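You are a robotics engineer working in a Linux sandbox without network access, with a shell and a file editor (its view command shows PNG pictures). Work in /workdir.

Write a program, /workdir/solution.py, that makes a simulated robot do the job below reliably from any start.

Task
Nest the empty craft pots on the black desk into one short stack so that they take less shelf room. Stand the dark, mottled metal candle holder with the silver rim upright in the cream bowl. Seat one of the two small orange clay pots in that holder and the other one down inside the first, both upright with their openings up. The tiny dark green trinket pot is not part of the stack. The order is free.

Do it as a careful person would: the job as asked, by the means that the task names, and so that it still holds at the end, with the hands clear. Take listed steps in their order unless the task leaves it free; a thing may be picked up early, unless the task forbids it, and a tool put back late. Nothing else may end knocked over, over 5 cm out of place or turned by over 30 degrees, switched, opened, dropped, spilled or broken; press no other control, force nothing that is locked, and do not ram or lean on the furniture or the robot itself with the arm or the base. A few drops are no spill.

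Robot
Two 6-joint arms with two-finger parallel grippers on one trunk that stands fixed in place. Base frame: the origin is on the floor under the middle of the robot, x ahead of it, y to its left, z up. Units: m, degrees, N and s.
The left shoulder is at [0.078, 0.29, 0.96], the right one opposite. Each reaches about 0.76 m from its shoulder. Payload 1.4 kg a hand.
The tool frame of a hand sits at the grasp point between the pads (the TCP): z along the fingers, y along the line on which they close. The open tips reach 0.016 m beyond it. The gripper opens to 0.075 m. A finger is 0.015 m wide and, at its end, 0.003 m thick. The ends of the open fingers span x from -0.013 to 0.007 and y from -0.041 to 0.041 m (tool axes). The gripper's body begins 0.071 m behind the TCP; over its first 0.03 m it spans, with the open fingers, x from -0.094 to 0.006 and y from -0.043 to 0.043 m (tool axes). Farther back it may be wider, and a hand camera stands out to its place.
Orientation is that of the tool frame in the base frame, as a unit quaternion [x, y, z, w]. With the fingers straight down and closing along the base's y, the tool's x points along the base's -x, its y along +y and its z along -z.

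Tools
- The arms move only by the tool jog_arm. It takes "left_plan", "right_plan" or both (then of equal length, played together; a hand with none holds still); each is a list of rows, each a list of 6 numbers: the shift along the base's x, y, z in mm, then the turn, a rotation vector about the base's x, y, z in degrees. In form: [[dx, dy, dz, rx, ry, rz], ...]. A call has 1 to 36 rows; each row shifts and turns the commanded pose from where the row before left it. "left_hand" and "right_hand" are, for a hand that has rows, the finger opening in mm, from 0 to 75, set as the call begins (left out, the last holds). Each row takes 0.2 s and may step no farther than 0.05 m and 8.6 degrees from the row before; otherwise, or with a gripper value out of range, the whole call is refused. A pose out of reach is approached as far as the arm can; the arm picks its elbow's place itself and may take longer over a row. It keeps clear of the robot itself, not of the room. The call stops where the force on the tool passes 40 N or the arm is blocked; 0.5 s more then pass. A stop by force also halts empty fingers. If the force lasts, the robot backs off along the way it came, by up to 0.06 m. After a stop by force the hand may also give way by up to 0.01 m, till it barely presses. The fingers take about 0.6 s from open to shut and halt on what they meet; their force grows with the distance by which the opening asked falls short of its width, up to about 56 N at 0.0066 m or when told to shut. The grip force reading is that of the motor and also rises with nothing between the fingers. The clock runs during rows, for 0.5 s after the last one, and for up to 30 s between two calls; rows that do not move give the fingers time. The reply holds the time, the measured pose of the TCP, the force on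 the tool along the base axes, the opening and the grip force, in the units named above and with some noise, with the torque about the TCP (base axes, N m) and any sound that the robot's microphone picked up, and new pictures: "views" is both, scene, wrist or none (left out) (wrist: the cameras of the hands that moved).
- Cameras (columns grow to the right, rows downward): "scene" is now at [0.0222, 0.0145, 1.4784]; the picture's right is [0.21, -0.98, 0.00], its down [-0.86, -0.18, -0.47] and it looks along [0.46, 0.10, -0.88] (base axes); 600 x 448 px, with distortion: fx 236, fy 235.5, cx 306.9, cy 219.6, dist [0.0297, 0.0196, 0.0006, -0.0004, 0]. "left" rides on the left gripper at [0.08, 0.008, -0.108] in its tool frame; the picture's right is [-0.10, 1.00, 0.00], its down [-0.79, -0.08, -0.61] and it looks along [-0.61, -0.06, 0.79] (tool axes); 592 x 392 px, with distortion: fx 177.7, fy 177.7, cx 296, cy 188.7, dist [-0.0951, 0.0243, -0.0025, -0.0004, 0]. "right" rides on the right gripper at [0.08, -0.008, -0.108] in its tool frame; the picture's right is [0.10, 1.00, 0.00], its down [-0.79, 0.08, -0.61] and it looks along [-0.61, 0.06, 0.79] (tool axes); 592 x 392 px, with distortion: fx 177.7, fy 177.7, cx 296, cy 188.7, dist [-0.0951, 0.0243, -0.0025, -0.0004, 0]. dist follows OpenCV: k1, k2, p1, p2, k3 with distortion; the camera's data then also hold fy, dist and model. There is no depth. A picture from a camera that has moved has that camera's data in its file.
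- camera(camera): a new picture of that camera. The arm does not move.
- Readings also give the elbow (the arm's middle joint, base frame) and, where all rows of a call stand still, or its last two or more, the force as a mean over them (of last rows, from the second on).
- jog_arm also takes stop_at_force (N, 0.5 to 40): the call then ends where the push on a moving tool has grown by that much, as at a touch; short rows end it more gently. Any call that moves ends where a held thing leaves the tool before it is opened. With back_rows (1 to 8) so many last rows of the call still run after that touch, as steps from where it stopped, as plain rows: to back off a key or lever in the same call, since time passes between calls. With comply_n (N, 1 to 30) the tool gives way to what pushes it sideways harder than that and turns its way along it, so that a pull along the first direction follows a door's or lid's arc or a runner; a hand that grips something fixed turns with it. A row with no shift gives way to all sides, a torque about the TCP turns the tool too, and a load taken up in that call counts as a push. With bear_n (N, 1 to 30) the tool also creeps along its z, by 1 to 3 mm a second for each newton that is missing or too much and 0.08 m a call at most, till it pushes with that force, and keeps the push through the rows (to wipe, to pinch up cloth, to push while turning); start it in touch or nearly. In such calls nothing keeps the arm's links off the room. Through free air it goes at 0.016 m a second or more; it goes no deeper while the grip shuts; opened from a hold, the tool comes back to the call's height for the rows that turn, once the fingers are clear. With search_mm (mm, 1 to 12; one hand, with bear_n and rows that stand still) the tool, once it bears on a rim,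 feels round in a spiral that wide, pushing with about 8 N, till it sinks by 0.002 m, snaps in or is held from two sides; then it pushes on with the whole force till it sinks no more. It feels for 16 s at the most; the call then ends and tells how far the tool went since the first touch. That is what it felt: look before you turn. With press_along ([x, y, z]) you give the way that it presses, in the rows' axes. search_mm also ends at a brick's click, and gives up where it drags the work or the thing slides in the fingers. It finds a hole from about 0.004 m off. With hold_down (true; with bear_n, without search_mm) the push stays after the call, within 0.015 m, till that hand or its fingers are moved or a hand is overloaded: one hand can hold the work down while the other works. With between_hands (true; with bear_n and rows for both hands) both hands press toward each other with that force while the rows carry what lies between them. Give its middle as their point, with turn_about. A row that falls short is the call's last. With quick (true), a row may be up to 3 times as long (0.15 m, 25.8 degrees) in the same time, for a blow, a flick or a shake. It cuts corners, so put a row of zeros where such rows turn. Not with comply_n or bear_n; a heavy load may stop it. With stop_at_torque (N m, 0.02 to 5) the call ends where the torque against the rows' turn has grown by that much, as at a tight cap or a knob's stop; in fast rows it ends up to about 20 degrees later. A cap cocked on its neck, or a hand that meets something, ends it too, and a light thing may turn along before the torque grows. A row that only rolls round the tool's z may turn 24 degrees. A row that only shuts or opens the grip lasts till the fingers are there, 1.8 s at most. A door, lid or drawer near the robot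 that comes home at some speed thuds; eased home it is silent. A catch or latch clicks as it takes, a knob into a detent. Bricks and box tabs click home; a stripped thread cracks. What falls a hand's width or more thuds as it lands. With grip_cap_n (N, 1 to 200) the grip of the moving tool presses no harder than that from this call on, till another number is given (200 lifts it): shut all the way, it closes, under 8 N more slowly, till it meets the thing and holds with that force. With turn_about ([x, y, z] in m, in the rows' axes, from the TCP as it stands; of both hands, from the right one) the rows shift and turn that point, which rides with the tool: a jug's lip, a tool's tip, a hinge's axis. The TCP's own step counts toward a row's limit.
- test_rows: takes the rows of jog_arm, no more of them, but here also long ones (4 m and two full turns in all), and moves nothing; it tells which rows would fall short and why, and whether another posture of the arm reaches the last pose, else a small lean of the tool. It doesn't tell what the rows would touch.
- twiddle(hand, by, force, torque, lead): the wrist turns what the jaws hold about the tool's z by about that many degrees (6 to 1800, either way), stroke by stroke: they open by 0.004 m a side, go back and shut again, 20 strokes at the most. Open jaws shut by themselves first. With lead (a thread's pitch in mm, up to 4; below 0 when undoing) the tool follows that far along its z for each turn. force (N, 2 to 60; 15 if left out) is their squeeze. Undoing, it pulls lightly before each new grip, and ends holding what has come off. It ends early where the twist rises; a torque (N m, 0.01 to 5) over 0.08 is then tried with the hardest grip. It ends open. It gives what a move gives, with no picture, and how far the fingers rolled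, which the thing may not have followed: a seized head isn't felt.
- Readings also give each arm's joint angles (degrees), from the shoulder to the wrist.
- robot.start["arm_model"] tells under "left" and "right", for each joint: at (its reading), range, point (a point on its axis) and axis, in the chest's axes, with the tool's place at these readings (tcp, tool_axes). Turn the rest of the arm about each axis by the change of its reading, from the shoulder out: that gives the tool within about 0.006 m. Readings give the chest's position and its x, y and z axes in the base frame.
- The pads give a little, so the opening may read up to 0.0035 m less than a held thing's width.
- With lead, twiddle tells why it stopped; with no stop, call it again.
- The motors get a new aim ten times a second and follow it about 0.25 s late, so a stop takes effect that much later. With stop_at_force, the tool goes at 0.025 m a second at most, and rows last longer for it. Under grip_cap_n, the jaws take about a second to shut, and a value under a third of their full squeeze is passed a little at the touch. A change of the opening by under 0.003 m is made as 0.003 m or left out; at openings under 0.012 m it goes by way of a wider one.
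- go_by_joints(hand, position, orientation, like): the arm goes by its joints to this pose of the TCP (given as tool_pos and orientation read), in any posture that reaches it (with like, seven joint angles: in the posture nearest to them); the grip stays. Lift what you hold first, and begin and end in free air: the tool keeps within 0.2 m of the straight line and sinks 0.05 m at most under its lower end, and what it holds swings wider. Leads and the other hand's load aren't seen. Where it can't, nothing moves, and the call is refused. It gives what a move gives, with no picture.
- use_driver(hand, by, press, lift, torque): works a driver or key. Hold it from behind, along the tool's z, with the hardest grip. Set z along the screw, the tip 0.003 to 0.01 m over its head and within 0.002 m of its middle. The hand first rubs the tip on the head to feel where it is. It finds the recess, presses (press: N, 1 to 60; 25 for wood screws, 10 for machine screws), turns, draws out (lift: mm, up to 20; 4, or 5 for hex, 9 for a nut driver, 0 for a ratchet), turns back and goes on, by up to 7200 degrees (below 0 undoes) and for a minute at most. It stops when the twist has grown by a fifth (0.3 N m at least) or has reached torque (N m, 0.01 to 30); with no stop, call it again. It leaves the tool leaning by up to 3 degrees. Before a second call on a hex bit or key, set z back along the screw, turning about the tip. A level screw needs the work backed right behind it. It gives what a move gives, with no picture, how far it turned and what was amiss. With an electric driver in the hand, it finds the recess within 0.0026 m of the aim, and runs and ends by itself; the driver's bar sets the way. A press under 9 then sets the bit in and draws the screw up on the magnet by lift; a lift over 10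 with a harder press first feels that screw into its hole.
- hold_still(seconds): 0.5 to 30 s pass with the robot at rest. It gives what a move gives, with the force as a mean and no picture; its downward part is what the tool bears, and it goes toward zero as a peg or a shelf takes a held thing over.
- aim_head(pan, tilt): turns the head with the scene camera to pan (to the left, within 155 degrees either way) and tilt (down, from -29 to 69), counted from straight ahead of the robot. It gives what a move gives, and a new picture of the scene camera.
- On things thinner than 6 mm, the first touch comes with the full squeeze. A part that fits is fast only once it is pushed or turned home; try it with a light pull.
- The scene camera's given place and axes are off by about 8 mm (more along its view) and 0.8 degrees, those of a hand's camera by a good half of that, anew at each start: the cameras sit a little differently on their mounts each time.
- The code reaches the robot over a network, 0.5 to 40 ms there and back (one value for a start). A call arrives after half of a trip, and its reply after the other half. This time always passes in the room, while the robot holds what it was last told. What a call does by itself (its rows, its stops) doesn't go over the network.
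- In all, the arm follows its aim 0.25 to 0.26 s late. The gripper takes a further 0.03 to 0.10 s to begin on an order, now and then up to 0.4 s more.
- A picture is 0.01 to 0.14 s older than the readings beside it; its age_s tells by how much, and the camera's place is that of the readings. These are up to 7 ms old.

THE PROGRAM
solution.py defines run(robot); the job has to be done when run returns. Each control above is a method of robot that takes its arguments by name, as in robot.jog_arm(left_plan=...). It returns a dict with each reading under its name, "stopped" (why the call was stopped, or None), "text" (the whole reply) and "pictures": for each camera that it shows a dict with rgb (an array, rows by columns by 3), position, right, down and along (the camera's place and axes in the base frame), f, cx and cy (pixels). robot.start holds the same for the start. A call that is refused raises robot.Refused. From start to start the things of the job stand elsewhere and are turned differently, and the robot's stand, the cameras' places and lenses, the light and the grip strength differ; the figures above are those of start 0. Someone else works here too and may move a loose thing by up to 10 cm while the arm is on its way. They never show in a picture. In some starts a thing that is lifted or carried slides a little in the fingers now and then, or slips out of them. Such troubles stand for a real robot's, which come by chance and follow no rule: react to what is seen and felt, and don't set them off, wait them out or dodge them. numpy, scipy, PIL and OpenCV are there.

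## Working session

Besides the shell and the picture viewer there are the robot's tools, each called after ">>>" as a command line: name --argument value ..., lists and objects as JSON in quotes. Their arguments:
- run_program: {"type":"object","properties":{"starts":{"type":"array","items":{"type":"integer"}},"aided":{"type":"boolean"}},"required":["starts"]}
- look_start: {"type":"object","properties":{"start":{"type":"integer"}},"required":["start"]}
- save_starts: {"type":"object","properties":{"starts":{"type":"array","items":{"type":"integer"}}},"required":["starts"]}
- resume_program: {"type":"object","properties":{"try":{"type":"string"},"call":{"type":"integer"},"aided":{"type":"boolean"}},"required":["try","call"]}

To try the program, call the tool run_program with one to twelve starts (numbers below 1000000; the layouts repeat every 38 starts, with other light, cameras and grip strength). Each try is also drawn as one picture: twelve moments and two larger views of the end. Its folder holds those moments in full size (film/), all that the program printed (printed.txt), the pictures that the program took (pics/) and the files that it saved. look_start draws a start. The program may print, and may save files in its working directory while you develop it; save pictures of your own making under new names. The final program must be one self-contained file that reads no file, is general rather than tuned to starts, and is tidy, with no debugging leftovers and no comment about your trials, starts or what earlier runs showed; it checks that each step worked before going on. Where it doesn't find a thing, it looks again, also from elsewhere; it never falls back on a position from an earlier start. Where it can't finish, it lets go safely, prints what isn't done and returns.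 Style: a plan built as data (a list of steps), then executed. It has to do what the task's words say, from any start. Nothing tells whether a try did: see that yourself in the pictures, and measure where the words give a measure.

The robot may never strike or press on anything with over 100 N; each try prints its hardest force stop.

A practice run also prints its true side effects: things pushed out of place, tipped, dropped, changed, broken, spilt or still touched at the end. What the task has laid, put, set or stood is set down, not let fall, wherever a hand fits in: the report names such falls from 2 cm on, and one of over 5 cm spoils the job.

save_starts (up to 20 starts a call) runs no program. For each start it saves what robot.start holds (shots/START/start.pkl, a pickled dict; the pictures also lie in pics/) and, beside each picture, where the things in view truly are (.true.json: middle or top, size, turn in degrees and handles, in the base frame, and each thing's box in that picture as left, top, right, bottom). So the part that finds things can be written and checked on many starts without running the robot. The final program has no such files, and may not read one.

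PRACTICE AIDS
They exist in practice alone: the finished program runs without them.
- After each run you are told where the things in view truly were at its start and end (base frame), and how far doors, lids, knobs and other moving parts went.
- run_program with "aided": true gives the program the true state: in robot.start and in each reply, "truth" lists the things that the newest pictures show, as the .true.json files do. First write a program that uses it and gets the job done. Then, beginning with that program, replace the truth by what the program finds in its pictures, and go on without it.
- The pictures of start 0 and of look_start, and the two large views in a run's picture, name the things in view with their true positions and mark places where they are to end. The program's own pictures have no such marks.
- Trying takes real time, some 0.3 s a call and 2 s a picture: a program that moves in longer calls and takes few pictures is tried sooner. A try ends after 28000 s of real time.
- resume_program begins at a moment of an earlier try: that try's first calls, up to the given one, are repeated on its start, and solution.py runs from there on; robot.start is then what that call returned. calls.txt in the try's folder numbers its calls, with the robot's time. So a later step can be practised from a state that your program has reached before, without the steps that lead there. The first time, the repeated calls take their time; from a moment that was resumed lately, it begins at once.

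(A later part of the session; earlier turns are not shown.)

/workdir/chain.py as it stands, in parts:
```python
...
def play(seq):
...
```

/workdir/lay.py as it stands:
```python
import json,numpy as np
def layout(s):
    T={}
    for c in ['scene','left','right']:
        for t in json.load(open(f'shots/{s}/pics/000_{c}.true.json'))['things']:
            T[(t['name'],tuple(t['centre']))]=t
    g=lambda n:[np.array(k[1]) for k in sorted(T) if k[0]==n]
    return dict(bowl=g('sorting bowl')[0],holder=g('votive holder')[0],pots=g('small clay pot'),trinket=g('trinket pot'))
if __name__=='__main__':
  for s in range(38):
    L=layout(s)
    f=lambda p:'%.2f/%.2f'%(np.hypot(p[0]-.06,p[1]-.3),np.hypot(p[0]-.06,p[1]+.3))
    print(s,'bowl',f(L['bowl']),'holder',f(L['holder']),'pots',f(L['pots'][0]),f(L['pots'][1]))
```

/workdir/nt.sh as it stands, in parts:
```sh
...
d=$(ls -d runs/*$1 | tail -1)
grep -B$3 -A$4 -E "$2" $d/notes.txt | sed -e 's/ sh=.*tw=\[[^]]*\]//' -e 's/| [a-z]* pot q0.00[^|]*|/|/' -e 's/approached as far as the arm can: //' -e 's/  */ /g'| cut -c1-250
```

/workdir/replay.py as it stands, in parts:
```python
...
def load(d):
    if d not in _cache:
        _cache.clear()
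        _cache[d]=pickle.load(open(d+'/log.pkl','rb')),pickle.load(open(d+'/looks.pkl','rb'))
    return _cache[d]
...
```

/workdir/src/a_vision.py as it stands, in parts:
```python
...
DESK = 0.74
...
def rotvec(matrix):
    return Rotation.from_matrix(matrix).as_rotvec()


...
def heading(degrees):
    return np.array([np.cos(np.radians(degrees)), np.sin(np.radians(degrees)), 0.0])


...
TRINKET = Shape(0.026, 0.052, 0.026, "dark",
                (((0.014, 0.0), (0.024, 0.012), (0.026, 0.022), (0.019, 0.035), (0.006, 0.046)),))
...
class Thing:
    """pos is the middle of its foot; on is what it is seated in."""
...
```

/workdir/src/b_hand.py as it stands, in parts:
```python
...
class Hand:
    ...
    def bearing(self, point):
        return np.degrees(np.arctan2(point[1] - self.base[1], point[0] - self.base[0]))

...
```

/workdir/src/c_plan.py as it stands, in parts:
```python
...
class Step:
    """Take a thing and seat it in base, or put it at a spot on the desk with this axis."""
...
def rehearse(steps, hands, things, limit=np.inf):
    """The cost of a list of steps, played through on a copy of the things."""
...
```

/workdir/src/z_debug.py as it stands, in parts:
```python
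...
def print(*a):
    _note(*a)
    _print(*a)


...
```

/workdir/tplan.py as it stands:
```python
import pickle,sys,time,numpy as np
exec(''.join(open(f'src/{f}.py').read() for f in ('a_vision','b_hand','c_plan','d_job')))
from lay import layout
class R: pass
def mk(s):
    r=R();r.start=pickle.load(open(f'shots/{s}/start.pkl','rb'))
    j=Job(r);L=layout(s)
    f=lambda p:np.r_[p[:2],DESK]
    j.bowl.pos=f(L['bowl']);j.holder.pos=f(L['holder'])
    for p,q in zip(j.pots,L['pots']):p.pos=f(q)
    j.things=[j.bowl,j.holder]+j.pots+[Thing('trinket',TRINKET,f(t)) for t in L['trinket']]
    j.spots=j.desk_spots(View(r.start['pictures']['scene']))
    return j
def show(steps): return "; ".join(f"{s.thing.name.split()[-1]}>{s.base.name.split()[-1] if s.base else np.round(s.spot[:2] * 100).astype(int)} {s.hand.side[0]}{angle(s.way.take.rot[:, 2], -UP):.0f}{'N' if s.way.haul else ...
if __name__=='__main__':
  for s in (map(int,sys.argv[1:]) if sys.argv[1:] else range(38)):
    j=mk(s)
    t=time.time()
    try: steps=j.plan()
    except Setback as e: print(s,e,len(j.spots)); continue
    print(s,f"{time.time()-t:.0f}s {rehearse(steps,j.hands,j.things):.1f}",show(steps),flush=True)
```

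View /workdir/v/a.png

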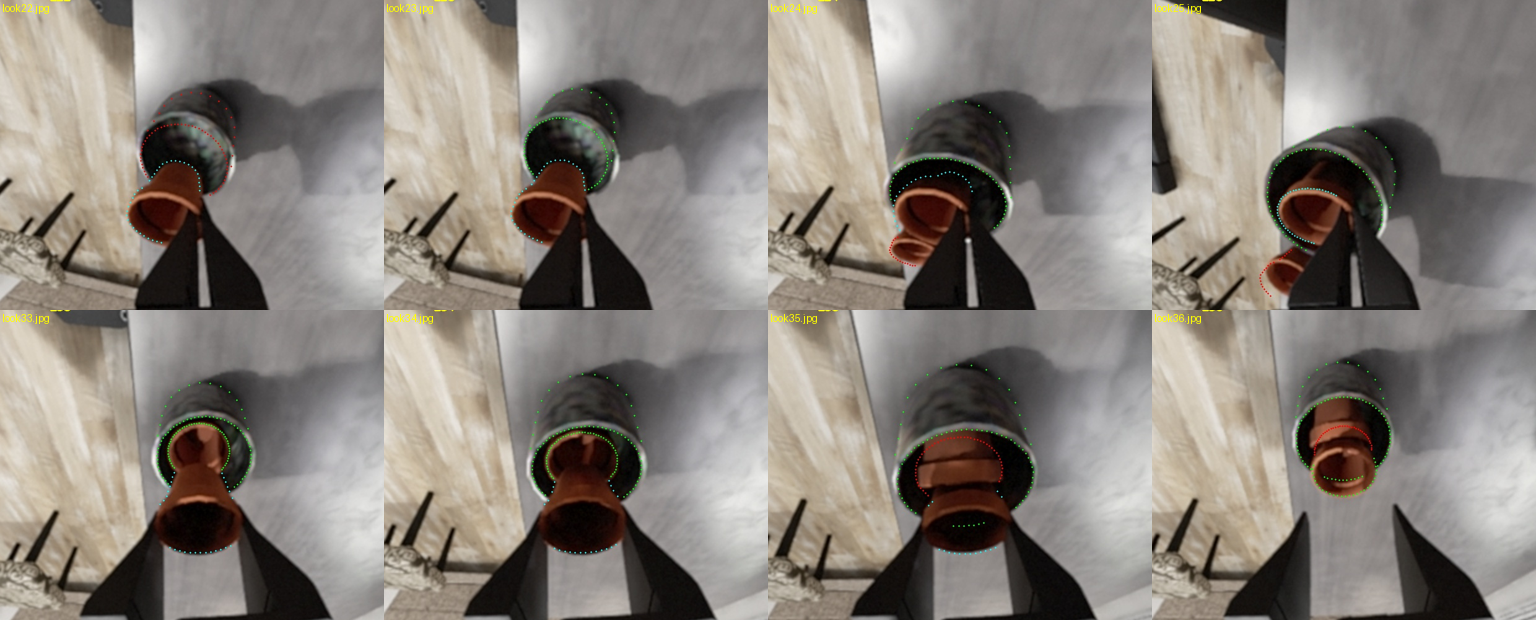

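```bash
cd /workdir && export OMP_NUM_THREADS=1 OPENBLAS_NUM_THREADS=1; cat chain.py; cat replay.py; grep -E "^L3[2-5]" runs/015_start51/notes.txt | cut -c1-100
```

```text
import pickle,glob,sys,os,numpy as np
from replay import *
# cache of carry sequences
def build(pats):
    seqs=[]
    for d in sorted(sum((glob.glob('runs/'+p) for p in pats),[])):
        if not os.path.exists(d+'/looks.pkl'): continue
        (start,log),looks=load(d);prev=None
        st={k:start[k] for k in start if k not in('pictures','truth','text')}
        for i,s in enumerate(looks):
            if s['load'] is None: prev=None; continue
            r=log[s['call']][2]
            r={k:v for k,v in r.items() if k!='text'};r['text']=''
            if prev!=(s['load'],s['side']): seqs.append((d[5:],st,[]))
            prev=(s['load'],s['side']);seqs[-1][2].append((i,s,r))
    pickle.dump(seqs,open('chain.pkl','wb'));print(len(seqs))
def play(seq):
    d,start,items=seq;out=[]
    for n,(i,s,r) in enumerate(items):
        if n==0:
            h=Hand(Fake(start,r),s['side'])
            for k in ('shift','twist','mount','doubt','seen_from'): setattr(h,k,s[k])
            things=[Thing(a,SH[a.split()[-1]],p.copy(),x.copy()) for a,p,x,_ in s['things']]
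            for t,x in zip(things,s['things']): t.on=None if x[3] is None else things[x[3]]
            h.load=things[s['load']]; h.held=replace(h.load,pos=s['held'][0].copy(),axis=s['held'][1].copy())
        h.robot.r=h.reply=r
        target=None if s['target'] is None else things[s['target']]
        seen=h.look(things,target,s['span'])
        if not h.holds: break
        if target and target.root in seen or (target and target in seen):
            L=h.load;bias=h.shift*0
            tb=truth(r,target.root)
            if not tb: continue
            bias=tb['centre']-target.root.middle
            tl,tt=truth(r,L,bias),truth(r,target,bias)
            if not tl or not tt or 'tilt' not in tl: continue
            e=((L.middle-tl['centre'])-(target.middle-tt['centre']))*1000
            out.append((d,i,L.name+'>'+target.name,s['span'],e,L.tilt,tl['tilt'],seen.get(L,0)))
    return out
def report(res,verbose=False):
    for kind in ('pot>holder','pot>pot','holder>bowl'):
        for spans in ((12,),(8,)):
            R=[x for x in res if x[2]==kind and x[3] in spans]
            xy=np.array([np.hypot(*x[4][:2]) for x in R]);z=np.array([abs(x[4][2]) for x in R]);t=np.array([abs(x[5]-x[6]) for x in R]);q=np.array([x[7] for x in R])
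            f=lambda a:f"{a.mean():.1f}/{np.percentile(a,90):.1f}/{a.max():.1f}"
            print(f"  {kind:12s}{spans} n={len(R)} xy {f(xy)} z {f(z)} tilt {f(t)} q {np.sort(q)[:4].round(2).tolist()}")
            if verbose:
                for x in R:
                    if np.hypot(*x[4][:2])>5 or abs(x[5]-x[6])>7 or abs(x[4][2])>5: print('     ',x[0],x[1],x[4],round(x[5]),x[6],round(x[7],2))
if __name__=='__main__':
    if sys.argv[1]=='build': build(sys.argv[2:]); sys.exit()
    from multiprocessing import Pool
    seqs=pickle.load(open('chain.pkl','rb'))
    for v in sys.argv[1:]:
        verbose=v.endswith('+');v=v.rstrip('+')
        if v!='0': exec(open(f'var/{v}.py').read(),sys.modules['replay'].__dict__)
        def job(k): return play(seqs[k])
        with Pool(2) as p: res=sum(p.map(job,range(len(seqs))),[])
        print(v);report(res,verbose)
import pickle,glob,sys,numpy as np
exec(''.join(open(f'/workdir/src/{f}.py').read() for f in ('a_vision','b_hand','c_plan','d_job')))
np.set_printoptions(precision=1, suppress=True, linewidth=200)
SH={'pot':POT,'holder':HOLDER,'bowl':BOWL,'trinket':TRINKET}
NAMES={POT: "small clay pot", HOLDER: "votive holder", BOWL: "sorting bowl"}
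_cache={}
class Fake:
    def __init__(s,start,reply): s.start,s.r=start,reply
    def jog_arm(s,**k): return s.r
def load(d):
    if d not in _cache:
        _cache.clear()
        _cache[d]=pickle.load(open(d+'/log.pkl','rb')),pickle.load(open(d+'/looks.pkl','rb'))
    return _cache[d]
def state(d,i):
    (start,log),looks=load(d); s=looks[i]
    reply=log[s['call']][2]
    h=Hand(Fake(start,reply),s['side']); h.reply=reply
    for k in ('shift','twist','mount','doubt','seen_from'): setattr(h,k,s[k])
    things=[Thing(n,SH[n.split()[-1]],p.copy(),a.copy()) for n,p,a,_ in s['things']]
    for t,x in zip(things,s['things']): t.on=None if x[3] is None else things[x[3]]
    if s['load'] is not None:
        h.load=things[s['load']]; h.held=replace(h.load,pos=s['held'][0].copy(),axis=s['held'][1].copy())
        if s.get('planned'): h.planned=Grip(*s['planned'])
    return h,things,None if s['target'] is None else things[s['target']],s['span'],reply
def truth(reply,t,bias=0):
    T=[x for x in reply.get('truth',[]) if x['name']==NAMES.get(t.shape)]
    return min(T,key=lambda x:np.linalg.norm((x['centre']-t.middle+bias)*[1,1,2])) if T else None
def count(d): return len(load(d)[1])
def crop(view,p,r=45,k=4,pts=(),gamma=0.7):
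    u=np.round(view.pixels(p)).astype(int)
    im=cv2.getRectSubPix(view.rgb,(2*r+1,2*r+1),tuple(map(float,u)))
    im=cv2.resize((255*(im/255)**gamma).astype(np.uint8),None,fx=k,fy=k,interpolation=cv2.INTER_CUBIC)
    for P,c in pts:
        for q in (view.pixels(P) if len(P) else ()): cv2.circle(im,tuple(int(round(x)) for x in (q-u+r+0.5)*k-0.5),1,c,-1)
    return im
L32 c152 l z=0.868 o=49.8 miss=[-1  1  0] sh=[ 5 16  2] tw=[-2.3 -0.8  4. ] | pot* q1.00 [429   2  8
L33 c154 l z=0.874 o=49.8 miss=[-2  1 -4] sh=[ 4 16  3] tw=[-1.2 -1.7  4. ] | holder q0.83 [376  96 
L34 c157 l z=0.846 o=49.5 miss=[ 0 -1 -1] sh=[ 5 16  3] tw=[-0.6 -1.9  3.4] | holder q0.82 [375  96 
L35 c167 l z=0.818 o=47.1 miss=[-7  4 -8] sh=[ 6 16  2] tw=[-0.7 -1.7  3.8] | holder q0.77 [370  97 
```

```bash
cd /workdir && export OMP_NUM_THREADS=1 OPENBLAS_NUM_THREADS=1; cat > t31.py <<'E'
import sys
from chain import *
seqs=pickle.load(open('chain.pkl','rb'))
print(len(seqs),sorted({s[0][:3] for s in seqs}))
for s in seqs:
    if s[0].endswith(sys.argv[1]):
        for x in play(s): print(x[0],x[1],x[2],x[3],x[4],round(x[5]),x[6],round(x[7],2))
E
python3 t31.py 015_start51; time python3 chain.py 0+
```

```text
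89 ['012', '015']
015_start51 24 pot>holder 12 [-1.8  0.4  1.8] 3 5 0.62
015_start51 25 pot>holder 8 [-2.4 -0.6  0.9] 16 17 0.98
015_start51 26 pot>holder 12 [-1.  -0.8  1.1] 2 3 0.75
015_start51 27 pot>holder 8 [-1.  -2.7 -0.7] 2 4 1.0
015_start51 33 pot>pot 28 [0.  1.4 0.4] 1 1 0.96
015_start51 34 pot>pot 12 [-1.2  3.1  0.1] 5 8 0.98
015_start51 35 pot>pot 8 [0.6 3.1 0.2] 6 2 0.2
015_start51 41 holder>bowl 28 [ 0.3 -2.3  9.6] 13 5 0.8
015_start51 42 holder>bowl 12 [ 1.2 -0.   6.8] 4 9 0.82
015_start51 43 holder>bowl 8 [0.9 3.6 5.4] 1 7 0.71
0
  pot>holder  (12,) n=24 xy 1.3/2.5/3.8 z 0.9/1.6/4.7 tilt 1.4/2.9/3.1 q [0.62, 0.62, 0.66, 0.68]
  pot>holder  (8,) n=24 xy 1.8/2.8/3.3 z 0.8/1.6/2.7 tilt 1.1/2.3/2.8 q [0.19, 0.83, 0.93, 0.96]
  pot>pot     (12,) n=24 xy 2.0/4.6/5.4 z 1.1/2.0/3.6 tilt 1.2/2.7/3.3 q [0.75, 0.9, 0.91, 0.93]
      012_start17 29 [-4.8 -1.6  1.9] 3 0 0.97
      015_start12 38 [ 3.4  4.1 -3.6] 2 1 0.9
      015_start35 22 [ 4.9 -2.4 -1.8] 3 0 0.93
  pot>pot     (8,) n=24 xy 2.6/4.8/10.5 z 1.6/2.9/4.9 tilt 1.1/1.8/6.7 q [0.2, 0.53, 0.68, 0.69]
      012_start18 80 [ 8.3  6.5 -4.9] 13 6 0.68
      015_start12 39 [ 4.1  5.1 -3.6] 2 1 0.9
  holder>bowl (12,) n=22 xy 1.5/3.0/3.7 z 1.7/2.9/6.8 tilt 1.2/2.9/5.0 q [0.63, 0.7, 0.72, 0.76]
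      015_start51 42 [ 1.2 -0.   6.8] 4 9 0.82
  holder>bowl (8,) n=22 xy 1.8/3.7/5.4 z 1.3/2.2/5.4 tilt 1.6/3.2/5.6 q [0.31, 0.5, 0.53, 0.53]
      012_start26 32 [ 4.7 -2.6 -1.4] 2 1 0.92
      015_start17 30 [ 4.9  1.7 -0.5] 2 1 0.83
      015_start51 43 [0.9 3.6 5.4] 1 7 0.71
real	0m29.508s
user	0m50.873s
sys	0m3.004s
```

```bash
cd /workdir && export OMP_NUM_THREADS=1 OPENBLAS_NUM_THREADS=1; cat > t32.py <<'E'
import pickle,glob,sys,numpy as np
np.set_printoptions(precision=0,suppress=True,linewidth=220)
for d in sorted(glob.glob('runs/015_*')):
    start,log=pickle.load(open(d+'/log.pkl','rb'));looks=pickle.load(open(d+'/looks.pkl','rb'))
    for a,b in zip(looks,looks[1:]):
        if a['load'] is not None and a['span']==12 and b['span']==8:
            side=a['side'];out=[]
            P=np.array(log[a['call']][2][side+'_tool_pos'])*1000
            for i in range(a['call']+1,b['call']):
                n,k,r=log[i];rows=np.array(k[side+'_plan']).sum(0);Q=np.array(r[side+'_tool_pos'])*1000
                out.append(f"{rows[2]:.0f}>{Q[2]-P[2]:.1f}({np.hypot(*(Q-P)[:2]):.0f})");P=Q
            T=a['things'];print(d[14:],T[a['load']][0][:1]+'>'+(T[a['target']][0][:1] if a['target'] is not None else '-'),' '.join(out),'F%.0f'%max(log[i][2][side+'_ft_force'][2] for i in range(a['call']+1,b['call'])))
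E
python3 t32.py
```

```text
12 p>- -6>-5.5(2) -15>-15.8(0) -14>-13.0(1) -3>-3.3(0) -3>-1.6(1) -3>-0.2(2) 11>1.1(0) F2
12 h>- -4>-7.5(2) 3>2.0(3) -15>-10.1(3) -4>-3.1(2) -14>-0.5(0) -3>-0.4(0) 5>0.2(0) F8
12 p>h -4>-5.9(6) -15>-10.0(3) -4>-8.3(3) 3>0.8(1) -14>-5.3(3) -3>-0.1(0) 5>0.2(0) F4
12 p>p -7>-8.0(1) 1>-2.0(2) 3>2.0(2) -15>-9.8(4) -4>-4.9(3) -14>-11.4(1) -3>-0.2(2) 5>0.3(0) F4
12 h>b -5>8.1(3) -9>-9.1(1) -15>-12.1(1) -3>-2.1(1) -14>-12.9(2) -3>-0.3(0) 5>0.6(0) F1
17 h>- -7>-7.3(2) -15>-13.9(1) -14>-13.8(1) -3>-0.2(0) 5>0.2(0) F4
17 p>h -8>-9.0(5) 1>1.3(2) -15>-11.3(3) -3>-4.9(4) 1>0.0(0) -14>-7.0(3) -3>-1.7(1) -3>-0.1(0) 8>0.4(0) F6
17 p>p -7>-8.5(2) 1>0.1(3) -15>-10.7(4) -3>-0.7(1) -3>-5.1(6) -14>-5.1(0) -3>-0.3(1) 5>0.2(1) F8
17 h>b -7>-8.6(1) -15>-14.9(1) -14>-11.5(1) -3>-1.1(1) -3>-0.3(0) 8>0.4(0) F1
32 h>- -7>-4.2(2) -15>-13.8(2) -3>-6.4(4) -14>-7.6(1) -3>-0.2(0) 5>0.3(0) F2
32 p>h -6>-4.5(4) -15>-11.0(3) -3>-5.9(4) 2>-0.1(1) -14>-7.7(4) -3>-0.8(1) -3>-1.6(1) -3>-0.3(0) 11>0.5(1) F5
32 p>p -7>-4.9(2) -2>-1.6(0) -15>-15.7(1) -14>-13.5(1) -3>0.0(1) 5>0.3(0) F3
32 h>b -7>-0.3(0) -5>-6.9(1) 2>-1.1(1) 3>0.6(1) 2>0.3(0) 2>-0.1(0) 2>-1.7(1) -15>-2.5(2) -8>-4.0(2) -4>-7.8(2) -14>-8.3(1) -3>-0.7(1) 5>0.5(0) F2
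34 p>h -5>-5.4(4) 2>1.2(1) -15>-11.6(2) -3>-5.0(3) 2>0.4(1) -14>-9.2(4) -3>-1.7(0) -3>-0.2(0) 8>0.5(0) F5
34 p>p -6>-11.9(2) 4>8.3(5) -3>-5.0(3) 1>-0.2(0) 2>1.3(1) -15>-7.7(0) -6>-8.4(1) 1>-0.5(1) -14>-7.3(1) -3>0.1(1) 5>-0.1(0) F2
34 h>b -7>4.6(4) -9>-9.3(2) -1>-5.6(2) 4>-1.4(1) 6>0.1(0) 5>1.8(1) 4>3.4(2) -15>-8.1(0) -5>-1.4(0) -4>1.5(0) -14>-7.6(2) -3>-4.7(1) -3>-5.4(1) -3>-0.1(1) 11>1.7(1) F1
35 h>- -6>-4.9(1) -15>-11.7(3) -4>-4.6(2) -14>-13.2(1) -3>-0.4(1) 5>0.3(0) F2
35 p>h -5>-3.4(2) -1>-1.3(1) -15>-10.4(1) -4>-6.2(2) 2>-0.3(1) -14>-9.0(2) -3>-0.6(1) 5>0.4(0) F4
35 p>p -6>-4.2(2) -3>-2.5(1) -15>0.0(3) -12>-11.2(2) -4>-1.7(0) -14>-16.3(1) -3>-0.3(0) 5>0.3(0) F2
35 h>b -6>-8.7(4) 4>1.8(3) 2>0.5(0) 2>-0.6(1) 2>1.1(0) 1>0.0(1) 1>-1.3(0) -15>0.7(3) -12>-12.0(3) -14>-10.5(1) -3>0.0(1) 5>0.0(0) F1
36 p>h -6>-4.6(5) -0>-0.5(1) 0>-0.6(1) -15>-10.3(1) -3>-4.3(2) -14>-9.3(2) -3>-0.8(1) -3>-0.3(0) 8>0.5(0) F5
36 p>p -8>-2.9(5) -4>-4.7(4) -15>-14.0(0) -14>-11.2(2) -3>-0.1(2) 5>0.3(0) F4
36 h>b -7>-8.5(1) 3>1.7(1) 1>1.1(1) -15>-10.7(0) -4>-3.9(1) -14>-10.6(0) -3>-0.3(0) 5>0.3(0) F2
41 h>- -6>-4.7(3) -1>-1.4(3) -15>-10.9(1) -14>-7.0(3) -3>-0.9(1) -3>-0.6(1) 8>0.3(0) F4
41 p>h -6>-9.5(2) 3>2.6(3) 1>0.1(1) 1>-1.0(1) 2>0.0(0) 2>-0.3(1) 2>-0.2(0) -15>-2.9(3) -9>-8.5(3) -14>-10.0(3) -3>-2.7(0) -3>-0.2(0) 8>0.4(0) F4
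41 p>p -7>-1.5(2) -6>-2.5(1) -4>-5.2(1) -15>-13.6(1) -14>-12.9(1) -3>-2.0(0) -3>-0.2(0) 8>0.3(0) F3
41 h>b -7>-1.1(3) -4>-0.6(1) -3>-1.7(1) -2>-0.8(1) -1>-3.0(1) 2>-1.1(0) 3>-0.2(1) -15>-7.2(1) -4>-7.8(3) 3>0.5(0) -14>-8.3(1) -3>-1.0(1) -3>0.0(1) 8>0.5(0) F2
48 h>- -8>-8.7(1) -15>-11.0(4) -2>-4.9(4) -14>-2.9(2) -3>-1.6(2) -3>-0.6(1) 8>0.6(1) F6
48 p>h -6>-1.0(2) -3>-2.5(2) -15>-13.9(1) -1>-2.0(2) -14>-8.7(4) -3>-0.1(0) 5>0.2(0) F5
48 p>p -7>-7.7(1) -15>-14.1(1) -1>-0.8(1) -14>-11.3(2) -3>-2.0(1) -3>-0.2(2) 8>0.5(0) F5
48 h>b -6>-11.3(2) 5>0.8(1) 4>0.2(1) 4>-0.9(1) 5>0.2(0) 5>5.5(2) -15>4.4(5) -12>-6.4(2) -12>-12.1(2) -14>-10.7(0) -3>-2.9(0) -3>-1.0(1) -3>-1.1(1) 11>0.8(0) F2
49 h>- -8>-6.8(1) -15>-14.6(1) -14>-11.3(1) -3>-0.4(0) 5>0.2(0) F3
49 p>h -6>-5.8(2) 0>0.4(3) -15>-11.1(4) -3>-6.0(6) 2>0.1(1) -14>-9.6(2) -3>-0.1(0) 5>0.2(0) F3
49 p>p -7>-8.2(2) -15>-14.4(1) -1>-3.3(2) 2>0.3(1) -14>-9.4(0) -3>-0.2(1) 5>0.3(0) F3
49 h>b -7>-5.3(2) -1>-4.2(2) 2>0.3(0) 2>1.1(1) 1>-0.7(1) 2>-0.1(0) 2>1.1(3) -15>-4.1(5) -9>-9.2(3) -14>-12.5(1) -3>-0.5(0) 5>0.2(0) F2
51 h>- -4>-6.1(2) -15>-12.1(1) -14>-13.3(1) -3>-2.1(1) -3>-0.7(0) 8>0.3(1) F3
51 p>h 0>0.6(5) -0>-0.3(2) -15>-5.6(3) -8>-0.7(1) -8>-0.3(1) -14>-0.9(0) -3>-0.2(0) 5>0.2(0) F18
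51 p>h -8>-0.9(1) -6>-6.4(1) -15>-11.0(4) -4>-5.2(4) -14>-10.1(2) -3>-0.4(0) 5>0.3(0) F5
51 p>p -7>-2.1(1) -5>-5.4(1) 0>0.0(1) -15>-3.9(8) -10>-0.6(1) -9>-0.8(1) -14>-1.0(1) -3>-0.3(1) 5>-12.5(0) F23
51 h>b -3>13.5(2) -12>-10.7(3) -7>-7.3(1) -15>-16.6(1) 1>-0.1(1) 1>1.9(1) -14>-7.8(1) -3>-0.7(0) 5>0.4(0) F4
56 h>- -3>-3.5(1) -15>-11.4(4) -3>-3.5(2) -14>-6.2(0) -3>-0.1(0) 5>0.2(0) F6
56 p>h -6>-3.2(5) -2>-1.2(2) -15>-11.6(3) -4>-5.3(3) -14>-11.6(0) -3>-0.2(0) 5>0.3(0) F5
56 p>p -7>-5.8(2) -15>-15.5(1) -14>-12.5(1) -3>0.0(1) 5>0.3(0) F5
56 h>b -6>-4.6(1) -2>-1.8(0) -15>-12.2(1) -3>-3.8(1) -14>-8.5(2) -3>-0.8(1) -3>-0.3(1) 8>0.3(1) F2
71 p>h -7>-8.3(1) 1>2.0(1) -15>-9.6(4) -5>-7.2(6) 1>0.2(2) -14>-11.8(2) -3>-0.3(0) 5>0.6(1) F4
71 p>p -7>-1.4(3) -4>-4.8(3) -15>-14.1(1) -1>-1.2(1) -14>-12.2(0) -3>-1.8(0) -3>0.1(1) 8>0.9(0) F3
71 h>b -12>-0.5(14) -11>-18.6(9) 6>-14.9(2) 12>27.4(7) -5>-16.3(5) 10>3.4(3) 7>18.7(4) -15>-4.9(2) -12>-10.6(1) -10>-23.1(3) -14>-2.3(3) -3>-0.3(1) 5>0.7(2) F1
```

```bash
cd /workdir && export OMP_NUM_THREADS=1 OPENBLAS_NUM_THREADS=1; sed -i 's/out.append(f"{rows\[2\]:.0f}>{Q\[2\]-P\[2\]:.1f}({np.hypot(\*(Q-P)\[:2\]):.0f})")/out.append(f"{rows[2]:.0f}>{Q[2]-P[2]:.0f}[{r[side+"_ft_force"][2]:.0f}]")/' t32.py; sed -i "s/r\[side+\"_ft_force\"\]/r[side+'_ft_force']/" t32.py; python3 t32.py | grep -v ">- " | sed -e 's/ F[0-9]*$//'
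```

```text
12 p>h -4>-6[-1] -15>-10[2] -4>-8[1] 3>1[1] -14>-5[3] -3>-0[4] 5>0[3]
12 p>p -7>-8[1] 1>-2[0] 3>2[0] -15>-10[1] -4>-5[0] -14>-11[2] -3>-0[4] 5>0[-1]
12 h>b -5>8[-1] -9>-9[-2] -15>-12[-0] -3>-2[0] -14>-13[0] -3>-0[1] 5>1[-0]
17 p>h -8>-9[0] 1>1[0] -15>-11[2] -3>-5[1] 1>0[0] -14>-7[2] -3>-2[3] -3>-0[6] 8>0[2]
17 p>p -7>-8[0] 1>0[0] -15>-11[1] -3>-1[4] -3>-5[0] -14>-5[6] -3>-0[8] 5>0[6]
17 h>b -7>-9[-1] -15>-15[0] -14>-11[1] -3>-1[1] -3>-0[1] 8>0[-1]
32 p>h -6>-5[0] -15>-11[1] -3>-6[1] 2>-0[0] -14>-8[2] -3>-1[3] -3>-2[4] -3>-0[5] 11>1[0]
32 p>p -7>-5[2] -2>-2[1] -15>-16[1] -14>-14[2] -3>0[3] 5>0[1]
32 h>b -7>-0[-1] -5>-7[-1] 2>-1[-2] 3>1[-2] 2>0[-2] 2>-0[-2] 2>-2[-3] -15>-2[0] -8>-4[-1] -4>-8[1] -14>-8[0] -3>-1[2] 5>0[-0]
34 p>h -5>-5[0] 2>1[-0] -15>-12[1] -3>-5[1] 2>0[-0] -14>-9[1] -3>-2[4] -3>-0[5] 8>0[2]
34 p>p -6>-12[-0] 4>8[0] -3>-5[0] 1>-0[-0] 2>1[0] -15>-8[2] -6>-8[1] 1>-0[1] -14>-7[2] -3>0[2] 5>-0[2]
34 h>b -7>5[-2] -9>-9[-2] -1>-6[-1] 4>-1[-2] 6>0[-3] 5>2[-3] 4>3[-2] -15>-8[-3] -5>-1[-1] -4>2[-1] -14>-8[0] -3>-5[-1] -3>-5[-0] -3>-0[1] 11>2[-2]
35 p>h -5>-3[0] -1>-1[0] -15>-10[2] -4>-6[1] 2>-0[-1] -14>-9[1] -3>-1[4] 5>0[1]
35 p>p -6>-4[-2] -3>-2[-1] -15>0[1] -12>-11[1] -4>-2[2] -14>-16[1] -3>-0[2] 5>0[2]
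35 h>b -6>-9[-0] 4>2[-0] 2>0[-0] 2>-1[-2] 2>1[-2] 1>0[-2] 1>-1[-2] -15>1[0] -12>-12[0] -14>-10[1] -3>0[1] 5>0[0]
36 p>h -6>-5[1] -0>-0[1] 0>-1[-0] -15>-10[1] -3>-4[2] -14>-9[3] -3>-1[4] -3>-0[5] 8>0[2]
36 p>p -8>-3[2] -4>-5[1] -15>-14[2] -14>-11[3] -3>-0[4] 5>0[3]
36 h>b -7>-8[-1] 3>2[-1] 1>1[-2] -15>-11[-0] -4>-4[-0] -14>-11[1] -3>-0[2] 5>0[1]
41 p>h -6>-10[1] 3>3[-1] 1>0[-0] 1>-1[-0] 2>0[0] 2>-0[-2] 2>-0[-1] -15>-3[1] -9>-8[2] -14>-10[2] -3>-3[2] -3>-0[4] 8>0[1]
41 p>p -7>-2[1] -6>-2[1] -4>-5[0] -15>-14[2] -14>-13[2] -3>-2[3] -3>-0[3] 8>0[-0]
41 h>b -7>-1[-0] -4>-1[-1] -3>-2[-0] -2>-1[0] -1>-3[0] 2>-1[-0] 3>-0[-0] -15>-7[1] -4>-8[-1] 3>1[-0] -14>-8[1] -3>-1[2] -3>0[2] 8>0[-0]
48 p>h -6>-1[0] -3>-3[2] -15>-14[3] -1>-2[2] -14>-9[4] -3>-0[5] 5>0[4]
48 p>p -7>-8[1] -15>-14[2] -1>-1[2] -14>-11[3] -3>-2[4] -3>-0[5] 8>0[-1]
48 h>b -6>-11[0] 5>1[-2] 4>0[-2] 4>-1[-2] 5>0[-3] 5>6[-4] -15>4[-0] -12>-6[0] -12>-12[0] -14>-11[-0] -3>-3[1] -3>-1[1] -3>-1[2] 11>1[-2]
49 p>h -6>-6[-0] 0>0[0] -15>-11[1] -3>-6[2] 2>0[-0] -14>-10[2] -3>-0[3] 5>0[2]
49 p>p -7>-8[1] -15>-14[2] -1>-3[1] 2>0[2] -14>-9[3] -3>-0[3] 5>0[1]
49 h>b -7>-5[-1] -1>-4[-1] 2>0[-2] 2>1[-3] 1>-1[-1] 2>-0[-0] 2>1[-3] -15>-4[-0] -9>-9[-0] -14>-12[2] -3>-0[2] 5>0[0]
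51 p>h 0>1[1] -0>-0[0] -15>-6[4] -8>-1[8] -8>-0[11] -14>-1[17] -3>-0[18] 5>0[16]
51 p>h -8>-1[1] -6>-6[-0] -15>-11[2] -4>-5[0] -14>-10[2] -3>-0[5] 5>0[3]
51 p>p -7>-2[1] -5>-5[0] 0>0[-0] -15>-4[4] -10>-1[8] -9>-1[12] -14>-1[21] -3>-0[23] 5>-12[13]
51 h>b -3>14[-2] -12>-11[-0] -7>-7[-2] -15>-17[-0] 1>-0[-1] 1>2[0] -14>-8[4] -3>-1[3] 5>0[0]
56 p>h -6>-3[-0] -2>-1[0] -15>-12[1] -4>-5[2] -14>-12[2] -3>-0[5] 5>0[2]
56 p>p -7>-6[1] -15>-16[2] -14>-12[2] -3>0[5] 5>0[2]
56 h>b -6>-5[-1] -2>-2[-1] -15>-12[1] -3>-4[0] -14>-8[1] -3>-1[1] -3>-0[2] 8>0[-1]
71 p>h -7>-8[0] 1>2[-0] -15>-10[2] -5>-7[0] 1>0[-0] -14>-12[2] -3>-0[4] 5>1[2]
71 p>p -7>-1[1] -4>-5[2] -15>-14[0] -1>-1[1] -14>-12[2] -3>-2[3] -3>0[3] 8>1[0]
71 h>b -12>-1[1] -11>-19[0] 6>-15[-3] 12>27[-1] -5>-16[-1] 10>3[-1] 7>19[-1] -15>-5[-0] -12>-11[0] -10>-23[-4] -14>-2[-1] -3>-0[-1] 5>1[-2]
```

```bash
cd /workdir && export OMP_NUM_THREADS=1 OPENBLAS_NUM_THREADS=1; cat runs/015_start71/notes.txt | sed -e 's/ tw=\[[^]]*\]//' -e 's/approached as far as the arm can: //' -e 's/  */ /g' | cut -c1-200 | grep -vE "^L(0|1[0-5])" | head -90; python3 -c "
from lay import layout
print(layout(33))"
```

```text
calibrate left 0.95 [-4.8 -2.8 5.8]
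calibrate right 0.54 [-1.2 2.5 -1.5]
map [('bowl', 760, 35, 0, None), ('holder', 540, -195, 0, None), ('pot', 465, -20, 0, None), ('pot', 495, 190, 0, None), ('trinket', 775, 265, 0, None), ('trinket', 695, 0, 0, None), ('trinket', 285, 
Setback: no arm can get at everything
tumble0 5s pot q1.05 tilt 0 yaw 0 [490. 195. 764.] truth ([0.485, 0.197, 0.763], 0)
tumble1 6s pot q1.07 tilt 0 yaw 0 [464. -20. 764.] truth ([0.453, -0.009, 0.763], 0)
map [('bowl', 760, 35, 0, None), ('holder', 535, -196, 0, None), ('pot', 496, 188, 0, None), ('pot', 461, -13, 0, None), ('trinket', 775, 265, 0, None), ('trinket', 695, 0, 0, None)]
plan 25s: pot>holder r12; pot>pot r47; bowl>[73 5] l47N; holder>bowl l62
== pot holder right [-3. 23. 50.]
Setback: the pot is not where it was
tumble2 5s pot q1.04 tilt 0 yaw 0 [489. 197. 764.] truth ([0.485, 0.197, 0.763], 0)
tumble3 6s pot q1.06 tilt 0 yaw 0 [ 463. -111. 764.] truth ([0.452, -0.1, 0.763], 0)
map [('bowl', 760, 35, 0, None), ('holder', 538, -195, 0, None), ('pot', 496, 188, 0, None), ('pot', 462, -108, 0, None), ('trinket', 775, 265, 0, None), ('trinket', 695, 0, 0, None)]
Setback: no arm can get at everything
L16 c56 r z=0.883 o=19.6 miss=[ 0 1 -7] sh=[ 10 -16 -4] | holder q0.90 [ 535 -194 0] 0d e[ 10 -11 0] 0d n2
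L17 c59 l z=0.881 o=20.1 miss=[ 0 -1 -3] sh=[ 2 9 -9] n2
L18 c61 l z=0.880 o=20.1 miss=[-1 -1 0] sh=[ 2 9 -9] n0
tumble4 6s pot q1.02 tilt 0 yaw 0 [487. 196. 764.] truth ([0.485, 0.197, 0.763], 0)
L19 c64 r z=0.887 o=19.6 miss=[ 0 -1 -5] sh=[ 11 -20 -2] n2
L20 c66 r z=0.888 o=19.6 miss=[ 0 -1 -5] sh=[ 12 -20 0] n1
tumble5 6s pot q1.07 tilt 0 yaw 0 [ 462. -111. 764.] truth ([0.452, -0.1, 0.763], 0)
map [('bowl', 760, 35, 0, None), ('holder', 537, -195, 0, None), ('pot', 495, 188, 0, None), ('pot', 460, -108, 0, None), ('trinket', 780, 270, 0, None), ('trinket', 695, 0, 0, None), ('trinket', 285,
Setback: no arm can get at everything
L21 c70 r z=0.883 o=19.6 miss=[ 0 0 -7] sh=[ 10 -16 -4] | holder q0.89 [ 534 -194 0] 0d e[ 9 -11 0] 0d n2
L22 c71 r z=0.883 o=19.6 miss=[ 0 0 -7] sh=[ 9 -16 -4] | holder q0.90 [ 534 -194 0] 0d e[ 9 -11 0] 0d n2
L23 c74 l z=0.880 o=20.1 miss=[ 3 1 -2] sh=[ 2 9 -10] n2
L24 c76 l z=0.880 o=20.1 miss=[-2 0 0] sh=[ 2 9 -10] n0
tumble6 5s pot q1.03 tilt 0 yaw 0 [485. 195. 764.] truth ([0.485, 0.197, 0.763], 0)
L25 c79 r z=0.887 o=19.6 miss=[ 1 -1 -5] sh=[ 10 -20 -2] n2
L26 c81 r z=0.886 o=19.6 miss=[ 0 0 -4] sh=[ 11 -20 0] n1
tumble7 6s pot q1.07 tilt 0 yaw 0 [ 461. -111. 764.] truth ([0.452, -0.1, 0.763], 0)
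map [('bowl', 760, 35, 0, None), ('holder', 536, -195, 0, None), ('pot', 495, 188, 0, None), ('pot', 460, -107, 0, None), ('trinket', 775, 265, 0, None), ('trinket', 695, 0, 0, None), ('trinket', 285,
Setback: no arm can get at everything
L27 c85 r z=0.885 o=19.6 miss=[ 0 1 -9] sh=[ 13 -17 -4] | holder q0.90 [ 537 -195 0] 0d e[ 12 -12 0] 0d n2
L28 c86 r z=0.885 o=19.6 miss=[ 0 1 -9] sh=[ 12 -16 -4] | holder q0.90 [ 537 -195 0] 0d e[ 12 -12 0] 0d n2
L29 c89 l z=0.880 o=20.1 miss=[ 1 -3 -1] sh=[ 2 9 -11] n2
L30 c91 l z=0.877 o=20.1 miss=[ 0 -2 3] sh=[ 2 9 -11] n0
tumble8 5s pot q1.04 tilt 0 yaw 0 [486. 195. 764.] truth ([0.485, 0.197, 0.763], 0)
L31 c94 r z=0.888 o=19.6 miss=[ 0 2 -6] sh=[ 12 -20 -2] n2
L32 c96 r z=0.888 o=19.6 miss=[ 1 -1 -6] sh=[ 12 -20 0] n1
tumble9 5s pot q1.07 tilt 0 yaw 0 [ 463. -111. 764.] truth ([0.452, -0.1, 0.763], 0)
map [('bowl', 760, 35, 0, None), ('holder', 538, -195, 0, None), ('pot', 496, 188, 0, None), ('pot', 461, -108, 0, None), ('trinket', 775, 265, 0, None)]
Setback: no arm can get at everything
L33 c100 r z=0.883 o=19.6 miss=[ 0 -1 -7] sh=[ 10 -16 -4] | holder q0.88 [ 535 -194 0] 0d e[ 10 -11 0] 0d n2
L34 c101 r z=0.883 o=19.6 miss=[ 0 -1 -7] sh=[ 10 -15 -4] | holder q0.90 [ 534 -194 0] 0d e[ 9 -11 0] 0d n2
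L35 c104 l z=0.879 o=20.1 miss=[ 1 -2 1] sh=[ 2 9 -11] n2
L36 c106 l z=0.878 o=20.1 miss=[-2 0 2] sh=[ 2 9 -11] n0
tumble10 6s pot q1.05 tilt 0 yaw 0 [485. 195. 764.] truth ([0.485, 0.197, 0.763], 0)
L37 c109 r z=0.887 o=19.6 miss=[ 1 1 -5] sh=[ 11 -19 -2] n2
L38 c111 r z=0.889 o=19.6 miss=[ 1 -1 -7] sh=[ 11 -20 1] n1
tumble11 6s pot q1.08 tilt 0 yaw 0 [ 462. -110. 764.] truth ([0.452, -0.1, 0.763], 0)
map [('bowl', 760, 35, 0, None), ('holder', 536, -194, 0, None), ('pot', 495, 188, 0, None), ('pot', 459, -107, 0, None), ('trinket', 775, 265, 0, None), ('trinket', 695, 0, 0, None)]
Setback: no arm can get at everything
L39 c115 r z=0.883 o=19.6 miss=[ 0 -1 -7] sh=[ 9 -16 -4] | holder q0.89 [ 534 -194 0] 0d e[ 9 -11 0] 0d n2
L40 c116 r z=0.883 o=19.6 miss=[ 0 -1 -7] sh=[ 9 -16 -4] | holder q0.89 [ 534 -194 0] 0d e[ 9 -11 0] 0d n2
L41 c119 l z=0.881 o=20.1 miss=[ 2 -2 -1] sh=[ 1 9 -12] n2
L42 c121 l z=0.883 o=20.1 miss=[-1 -1 1] sh=[19 0 -8] n1
tumble12 6s pot q1.05 tilt 0 yaw 0 [501. 189. 764.] truth ([0.485, 0.197, 0.763], 0)
L43 c124 r z=0.890 o=19.6 miss=[ 0 -1 -8] sh=[ 10 -20 -2] n2
L44 c126 r z=0.888 o=19.6 miss=[ 1 1 -6] sh=[ 11 -20 0] n1
tumble13 6s pot q1.07 tilt 0 yaw 0 [ 461. -111. 764.] truth ([0.452, -0.1, 0.763], 0)
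map [('bowl', 757, 37, 0, None), ('holder', 536, -195, 0, None), ('pot', 495, 188, 0, None), ('pot', 459, -107, 0, None), ('trinket', 780, 270, 0, None)]
plan 18s: pot>holder r12; pot>pot r47; holder>bowl l62
== pot holder right [-3. 23. 50.]
L45 c129 r z=0.893 o=19.6 miss=[ 1 1 -6] sh=[ 12 -21 -2] | pot q1.00 [ 462 -111 0] 0d e[ 10 -11 0] 0d n3
L46 c133 r z=0.839 o=19.6 miss=[0 0 1] sh=[ 11 -20 -2] | pot q0.91 [ 462 -112 0] 0d e[ 10 -12 0] 0d n3
L47 c140 r z=0.790 o=19.6 miss=[1 1 1] sh=[ 11 -20 -2] | pot q1.00 [ 462 -111 0] 0d e[ 10 -11 0] 0d n3
L48 c146 r z=0.869 o=5.3 miss=[1 0 1] sh=[ 11 -21 -2] | pot* q1.00 [ 458 -106 78] 6d e[ 10 -11 0] 8d n3
L49 c148 r z=0.880 o=5.1 miss=[ 0 -3 -9] sh=[ 11 -20 -3] | holder q0.81 [ 537 -197 0] 0d e[ 12 -14 0] 0d | pot* q1.00 [ 534 -190 90] 3d e[ 11 -16 -1] 3d n2
L50 c153 r z=0.828 o=5.1 miss=[1 0 0] sh=[ 11 -20 -2] | holder q0.84 [ 537 -198 0] 0d e[ 12 -15 0] 0d | pot* q0.73 [ 538 -200 37] 3d e[ 11 -15 -1] 2d n2
L51 c162 r z=0.794 o=5.0 miss=[-1 0 1] sh=[ 11 -20 -1] | holder q0.80 [ 538 -198 0] 0d e[ 13 -15 0] 0d | pot* q1.00 [ 539 -199 5] 2d e[ 11 -16 0] 1d n2
L52 c166 r z=0.867 o=15.0 miss=[-1 0 1] sh=[ 11 -21 -2] | holder q0.86 [ 537 -193 0] 0d e[ 12 -14 0] 0d | pot q1.00 [ 538 -194 4] 1d e[ 10 -13 0] 0d n2
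== pot pot right [-4. 0. 43.]
L53 c168 r z=0.881 o=74.8 miss=[ -3 0 -10] sh=[ 15 -20 -13] | pot q0.95 [489 186 0] 0d e[ 4 -11 0] 0d n1
L54 c172 r z=0.832 o=74.8 miss=[0 0 1] sh=[ 14 -21 -14] | pot q0.98 [490 188 0] 0d e[ 5 -9 0] 0d n1
L55 c183 r z=0.783 o=74.8 miss=[0 0 1] sh=[ 13 -21 -13] | pot q0.97 [493 189 0] 0d e[ 8 -8 0] 0d n1
L56 c190 r z=0.867 o=45.7 miss=[-1 1 -2] sh=[ 13 -21 -13] | pot* q0.97 [493 187 84] 2d e[ 10 -10 2] 0d n1
L57 c192 r z=0.874 o=45.6 miss=[-2 -3 -7] sh=[ 18 -16 -11] | holder q0.97 [ 544 -191 0] 0d e[ 19 -12 0] 0d | pot* q0.90 [ 549 -185 91] 1d e[ 21 -11 -1] 2d | pot q1.00 [ 545 -193 4] 1d e[ 16 -12 0] 0d 
L58 c197 r z=0.847 o=45.6 miss=[0 0 1] sh=[ 20 -14 -10] | holder q0.90 [ 545 -190 0] 0d e[ 20 -11 0] 0d | pot* q0.75 [ 547 -192 63] 0d e[ 22 -10 -1] 2d | pot q0.73 [ 545 -191 4] 1d e[ 17 -11 1] 0d n4
L59 c206 r z=0.812 o=45.6 miss=[-3 -1 1] sh=[ 20 -14 -11] | holder q0.70 [ 546 -190 0] 0d e[ 21 -11 0] 0d | pot* q1.00 [ 550 -191 28] 1d e[ 22 -11 -1] 1d | pot q0.00 [ 546 -192 4] 1d e[ 20 -11 1] 0d n
L60 c210 r z=0.884 o=55.6 miss=[ 0 -1 2] sh=[ 21 -13 -11] | holder q0.88 [ 545 -190 0] 0d e[ 20 -11 0] 0d | pot q1.00 [ 542 -191 31] 1d e[ 15 -11 1] 1d | pot q0.00 [ 542 -191 4] 1d e[ 16 -10 1] 0d n3
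== holder bowl left [-1. 39. 57.]
L61 c213 l z=0.899 o=14.1 miss=[ 0 -3 -2] sh=[21 -1 -8] | holder q0.96 [ 541 -189 0] 0d e[ 16 -10 0] 0d | pot q0.88 [ 542 -189 31] 3d e[14 -8 1] 1d | pot q0.00 [ 542 -189 4] 1d e[15 -8 1] 0d n2
L62 c216 l z=0.846 o=14.1 miss=[-1 0 0] sh=[21 -1 -9] | holder q0.95 [ 541 -188 0] 0d e[16 -9 0] 0d | pot q0.71 [ 541 -190 31] 3d e[14 -9 0] 1d | pot q0.00 [ 541 -190 4] 1d e[15 -9 1] 0d n2
L63 c224 l z=0.798 o=14.1 miss=[-2 1 -1] sh=[21 -2 -8] | holder q0.83 [ 541 -188 0] 0d e[15 -9 0] 0d | pot q0.00 [ 541 -190 31] 3d e[15 -5 0] 3d | pot q0.00 [ 541 -190 4] 1d e[15 -9 1] 0d n1
L64 c232 l z=0.852 o=3.3 miss=[ 3 -2 12] sh=[21 -2 -8] | holder* q0.76 [ 540 -188 52] 1d e[ 17 -10 2] 2d n1
L65 c234 l z=0.874 o=3.2 miss=[ 4 10 -11] sh=[ 17 -6 -13] | bowl q0.66 [759 41 0] 0d e[ 9 -6 -1] 0d | holder* q0.81 [746 22 73] 3d e[19 -7 -6] 6d n2
L66 c238 l z=0.849 o=3.2 miss=[-1 0 0] sh=[15 -6 -9] | bowl q0.98 [764 41 0] 0d e[14 -6 -1] 0d | holder* q0.83 [758 40 51] 5d e[16 -7 0] 6d n2
L67 c252 l z=0.807 o=2.9 miss=[-2 1 2] sh=[ 16 -6 -10] | bowl q0.90 [762 42 0] 0d e[15 -7 -1] 0d | holder* q0.31 [767 40 8] 4d e[15 -8 -1] 7d n2
 !! call 255 t=735.4 ['left hand out of reach, row 1 (row 1: the arm is stretched; short by 0.006 m and 0.0 degrees)']
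{'bowl': array([0.75 , 0.047, 0.762]), 'holder': array([ 0.525, -0.183,  0.771]), 'pots': [array([ 0.453, -0.009,  0.763]), array([0.485, 0.197, 0.763])], 'trinket': []}
```

```bash
cd /workdir && export OMP_NUM_THREADS=1 OPENBLAS_NUM_THREADS=1; time python3 tplan.py
```

```text
0 3s 7.1 holder>[42  6] r52; pot>holder l12; pot>pot r27; holder>bowl l12
1 3s 6.6 holder>[42  4] r32; pot>holder l12; pot>pot r27; holder>bowl l32
2 3s 6.8 pot>holder r17; pot>pot l52; holder>bowl r52
3 13s 12.9 pot>[44  2] r32; holder>[38 12] r62N; pot>holder l12; pot>pot l37; holder>bowl r57
4 11s 9.7 holder>[38  0] r57; pot>holder l12; pot>pot l27; holder>bowl l62
5 2s 7.5 holder>[38 10] r47; pot>holder l12; pot>pot l12; holder>bowl r47
6 2s 5.4 pot>holder r17; pot>pot r37; holder>bowl r42
7 8s 8.2 pot>[50 20] l17; pot>holder r12; pot>pot r52; holder>bowl r52
8 8s 8.3 pot>holder r17; pot>pot l42; holder>bowl l62
9 2s 5.7 pot>holder l27; pot>pot l27; holder>bowl l32
10 13s 12.8 holder>[38  0] r57N; pot>holder l27; pot>pot l47; holder>bowl l62
11 12s 9.1 holder>[42 12] l52N; pot>holder l12; pot>pot r27; holder>bowl l17
12 16s 12.8 pot>[38 24] r42; holder>[40  2] r57N; pot>holder l12; pot>pot r42; holder>bowl l57
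13 7s 8.3 holder>[38 10] r47N; pot>holder l12; pot>pot l12; holder>bowl l27
14 9s 9.6 pot>holder r27; pot>pot l52; holder>bowl l62
15 4s 7.6 holder>[38  6] l52; pot>holder l12; pot>pot l22; holder>bowl l42
16 2s 6.1 pot>holder r22; pot>pot l42; holder>bowl r42
17 2s 6.4 holder>[38 -4] r27; pot>holder l12; pot>pot l12; holder>bowl l32
18 10s 10.2 holder>[38  2] r52N; pot>holder l27; pot>pot r37; holder>bowl l47
19 20s 11.9 holder>[38  0] r57N; pot>holder l22; pot>pot r32; holder>bowl l57
20 4s 6.6 pot>holder r12; pot>pot l52; holder>bowl r47
21 4s 6.9 holder>[38 12] r32; pot>holder l12; pot>pot l12; holder>bowl l47
22 4s 6.4 holder>[ 42 -10] r22; pot>holder r12; pot>pot l22; holder>bowl l27
23 3s 7.0 holder>[38 -6] r12; pot>holder r12; pot>pot l32; holder>bowl r47
24 3s 7.2 holder>[38 10] r42; pot>holder l12; pot>pot r32; holder>bowl l42
25 3s 7.3 holder>[ 50 -12] r42; pot>holder r12; pot>pot r12; holder>bowl l42
26 4s 6.4 holder>[38  0] r22; pot>holder l12; pot>pot r27; holder>bowl l32
27 4s 6.2 holder>[38 -6] r12; pot>holder l12; pot>pot r12; holder>bowl l17
28 3s 6.7 pot>holder r22; pot>pot r42; holder>bowl l57
29 10s 7.9 holder>[38  0] r37; pot>holder l12; pot>pot r27; holder>bowl l57
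30 3s 5.6 pot>holder r12; pot>pot l47; holder>bowl r27
31 12s 8.4 holder>[38  0] r42; pot>holder l12; pot>pot l27; holder>bowl l62
32 6s 7.5 holder>[38  0] r12; pot>holder l12; pot>pot l22; holder>bowl l57
33 19s 13.0 pot>holder r12; pot>pot r52; bowl>[72  6] l47N; holder>bowl l62
34 2s 6.7 pot>holder r12; pot>pot l52; holder>bowl r52
35 10s 11.3 holder>[56 28] l57N; pot>holder l22; pot>pot l32; holder>bowl l62
36 2s 6.4 pot>holder r12; pot>pot r42; holder>bowl r57
37 7s 8.1 holder>[44  0] r32; pot>holder r12; pot>pot l27; holder>bowl l62
real	4m16.122s
user	4m15.432s
sys	0m0.512s
```

```bash
cd /workdir && export OMP_NUM_THREADS=1 OPENBLAS_NUM_THREADS=1; cat > t33.py <<'E'
from tplan import *
j=mk(33)
f=lambda x,y:np.array([x/1000,y/1000,DESK])
j.bowl.pos=f(760,35);j.holder.pos=f(538,-195);j.pots[0].pos=f(496,188);j.pots[1].pos=f(461,-108)
j.things=[j.bowl,j.holder]+j.pots+[Thing('trinket',TRINKET,f(775,265))]
j.hands[0].shift=np.array([2,9,-11])/1000;j.hands[1].shift=np.array([11,-20,1])/1000
import pickle
looks=pickle.load(open('runs/015_start71/looks.pkl','rb'))
j.hands[0].twist=looks[35]['twist'];j.hands[1].twist=looks[33]['twist']
print(np.degrees(rotvec(j.hands[0].twist)),np.degrees(rotvec(j.hands[1].twist)))
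b,h=j.bowl,j.holder
for hand in j.hands:
  for d in (0,0.02,0.03,0.04):
    nearer=b.pos-d*heading(hand.bearing(b.pos))
    s=[Step(b,spot=nearer)]
    c=rehearse(s,[hand],j.things)
    old=b.pos;b.pos=nearer
    s2=[Step(h,b)];c2=rehearse(s2,[hand],j.things);b.pos=old
    print(hand.side,d,round(c,1),c<99 and show(s),round(c2,1),c2<99 and show(s2))
for p in j.pots:
  for hand in j.hands:
    s=[Step(p,h)];c=rehearse(s,[hand],j.things);print(p.pos,hand.side,c)
E
python3 t33.py
```

```text
[0.99915826 0.09672457 1.3131611 ] [-1.42003275  4.54921728 -0.4346019 ]
left 0 inf False inf False
left 0.02 inf False inf False
left 0.03 inf False 7.0 holder>bowl l62
left 0.04 6.4 bowl>[72  5] l52N 5.9 holder>bowl l62
right 0 inf False inf False
right 0.02 inf False inf False
right 0.03 inf False inf False
right 0.04 inf False 4.9 holder>bowl r62
[0.496 0.188 0.74 ] left inf
[0.496 0.188 0.74 ] right inf
[ 0.461 -0.108  0.74 ] left inf
[ 0.461 -0.108  0.74 ] right 1.5337359433569346
```

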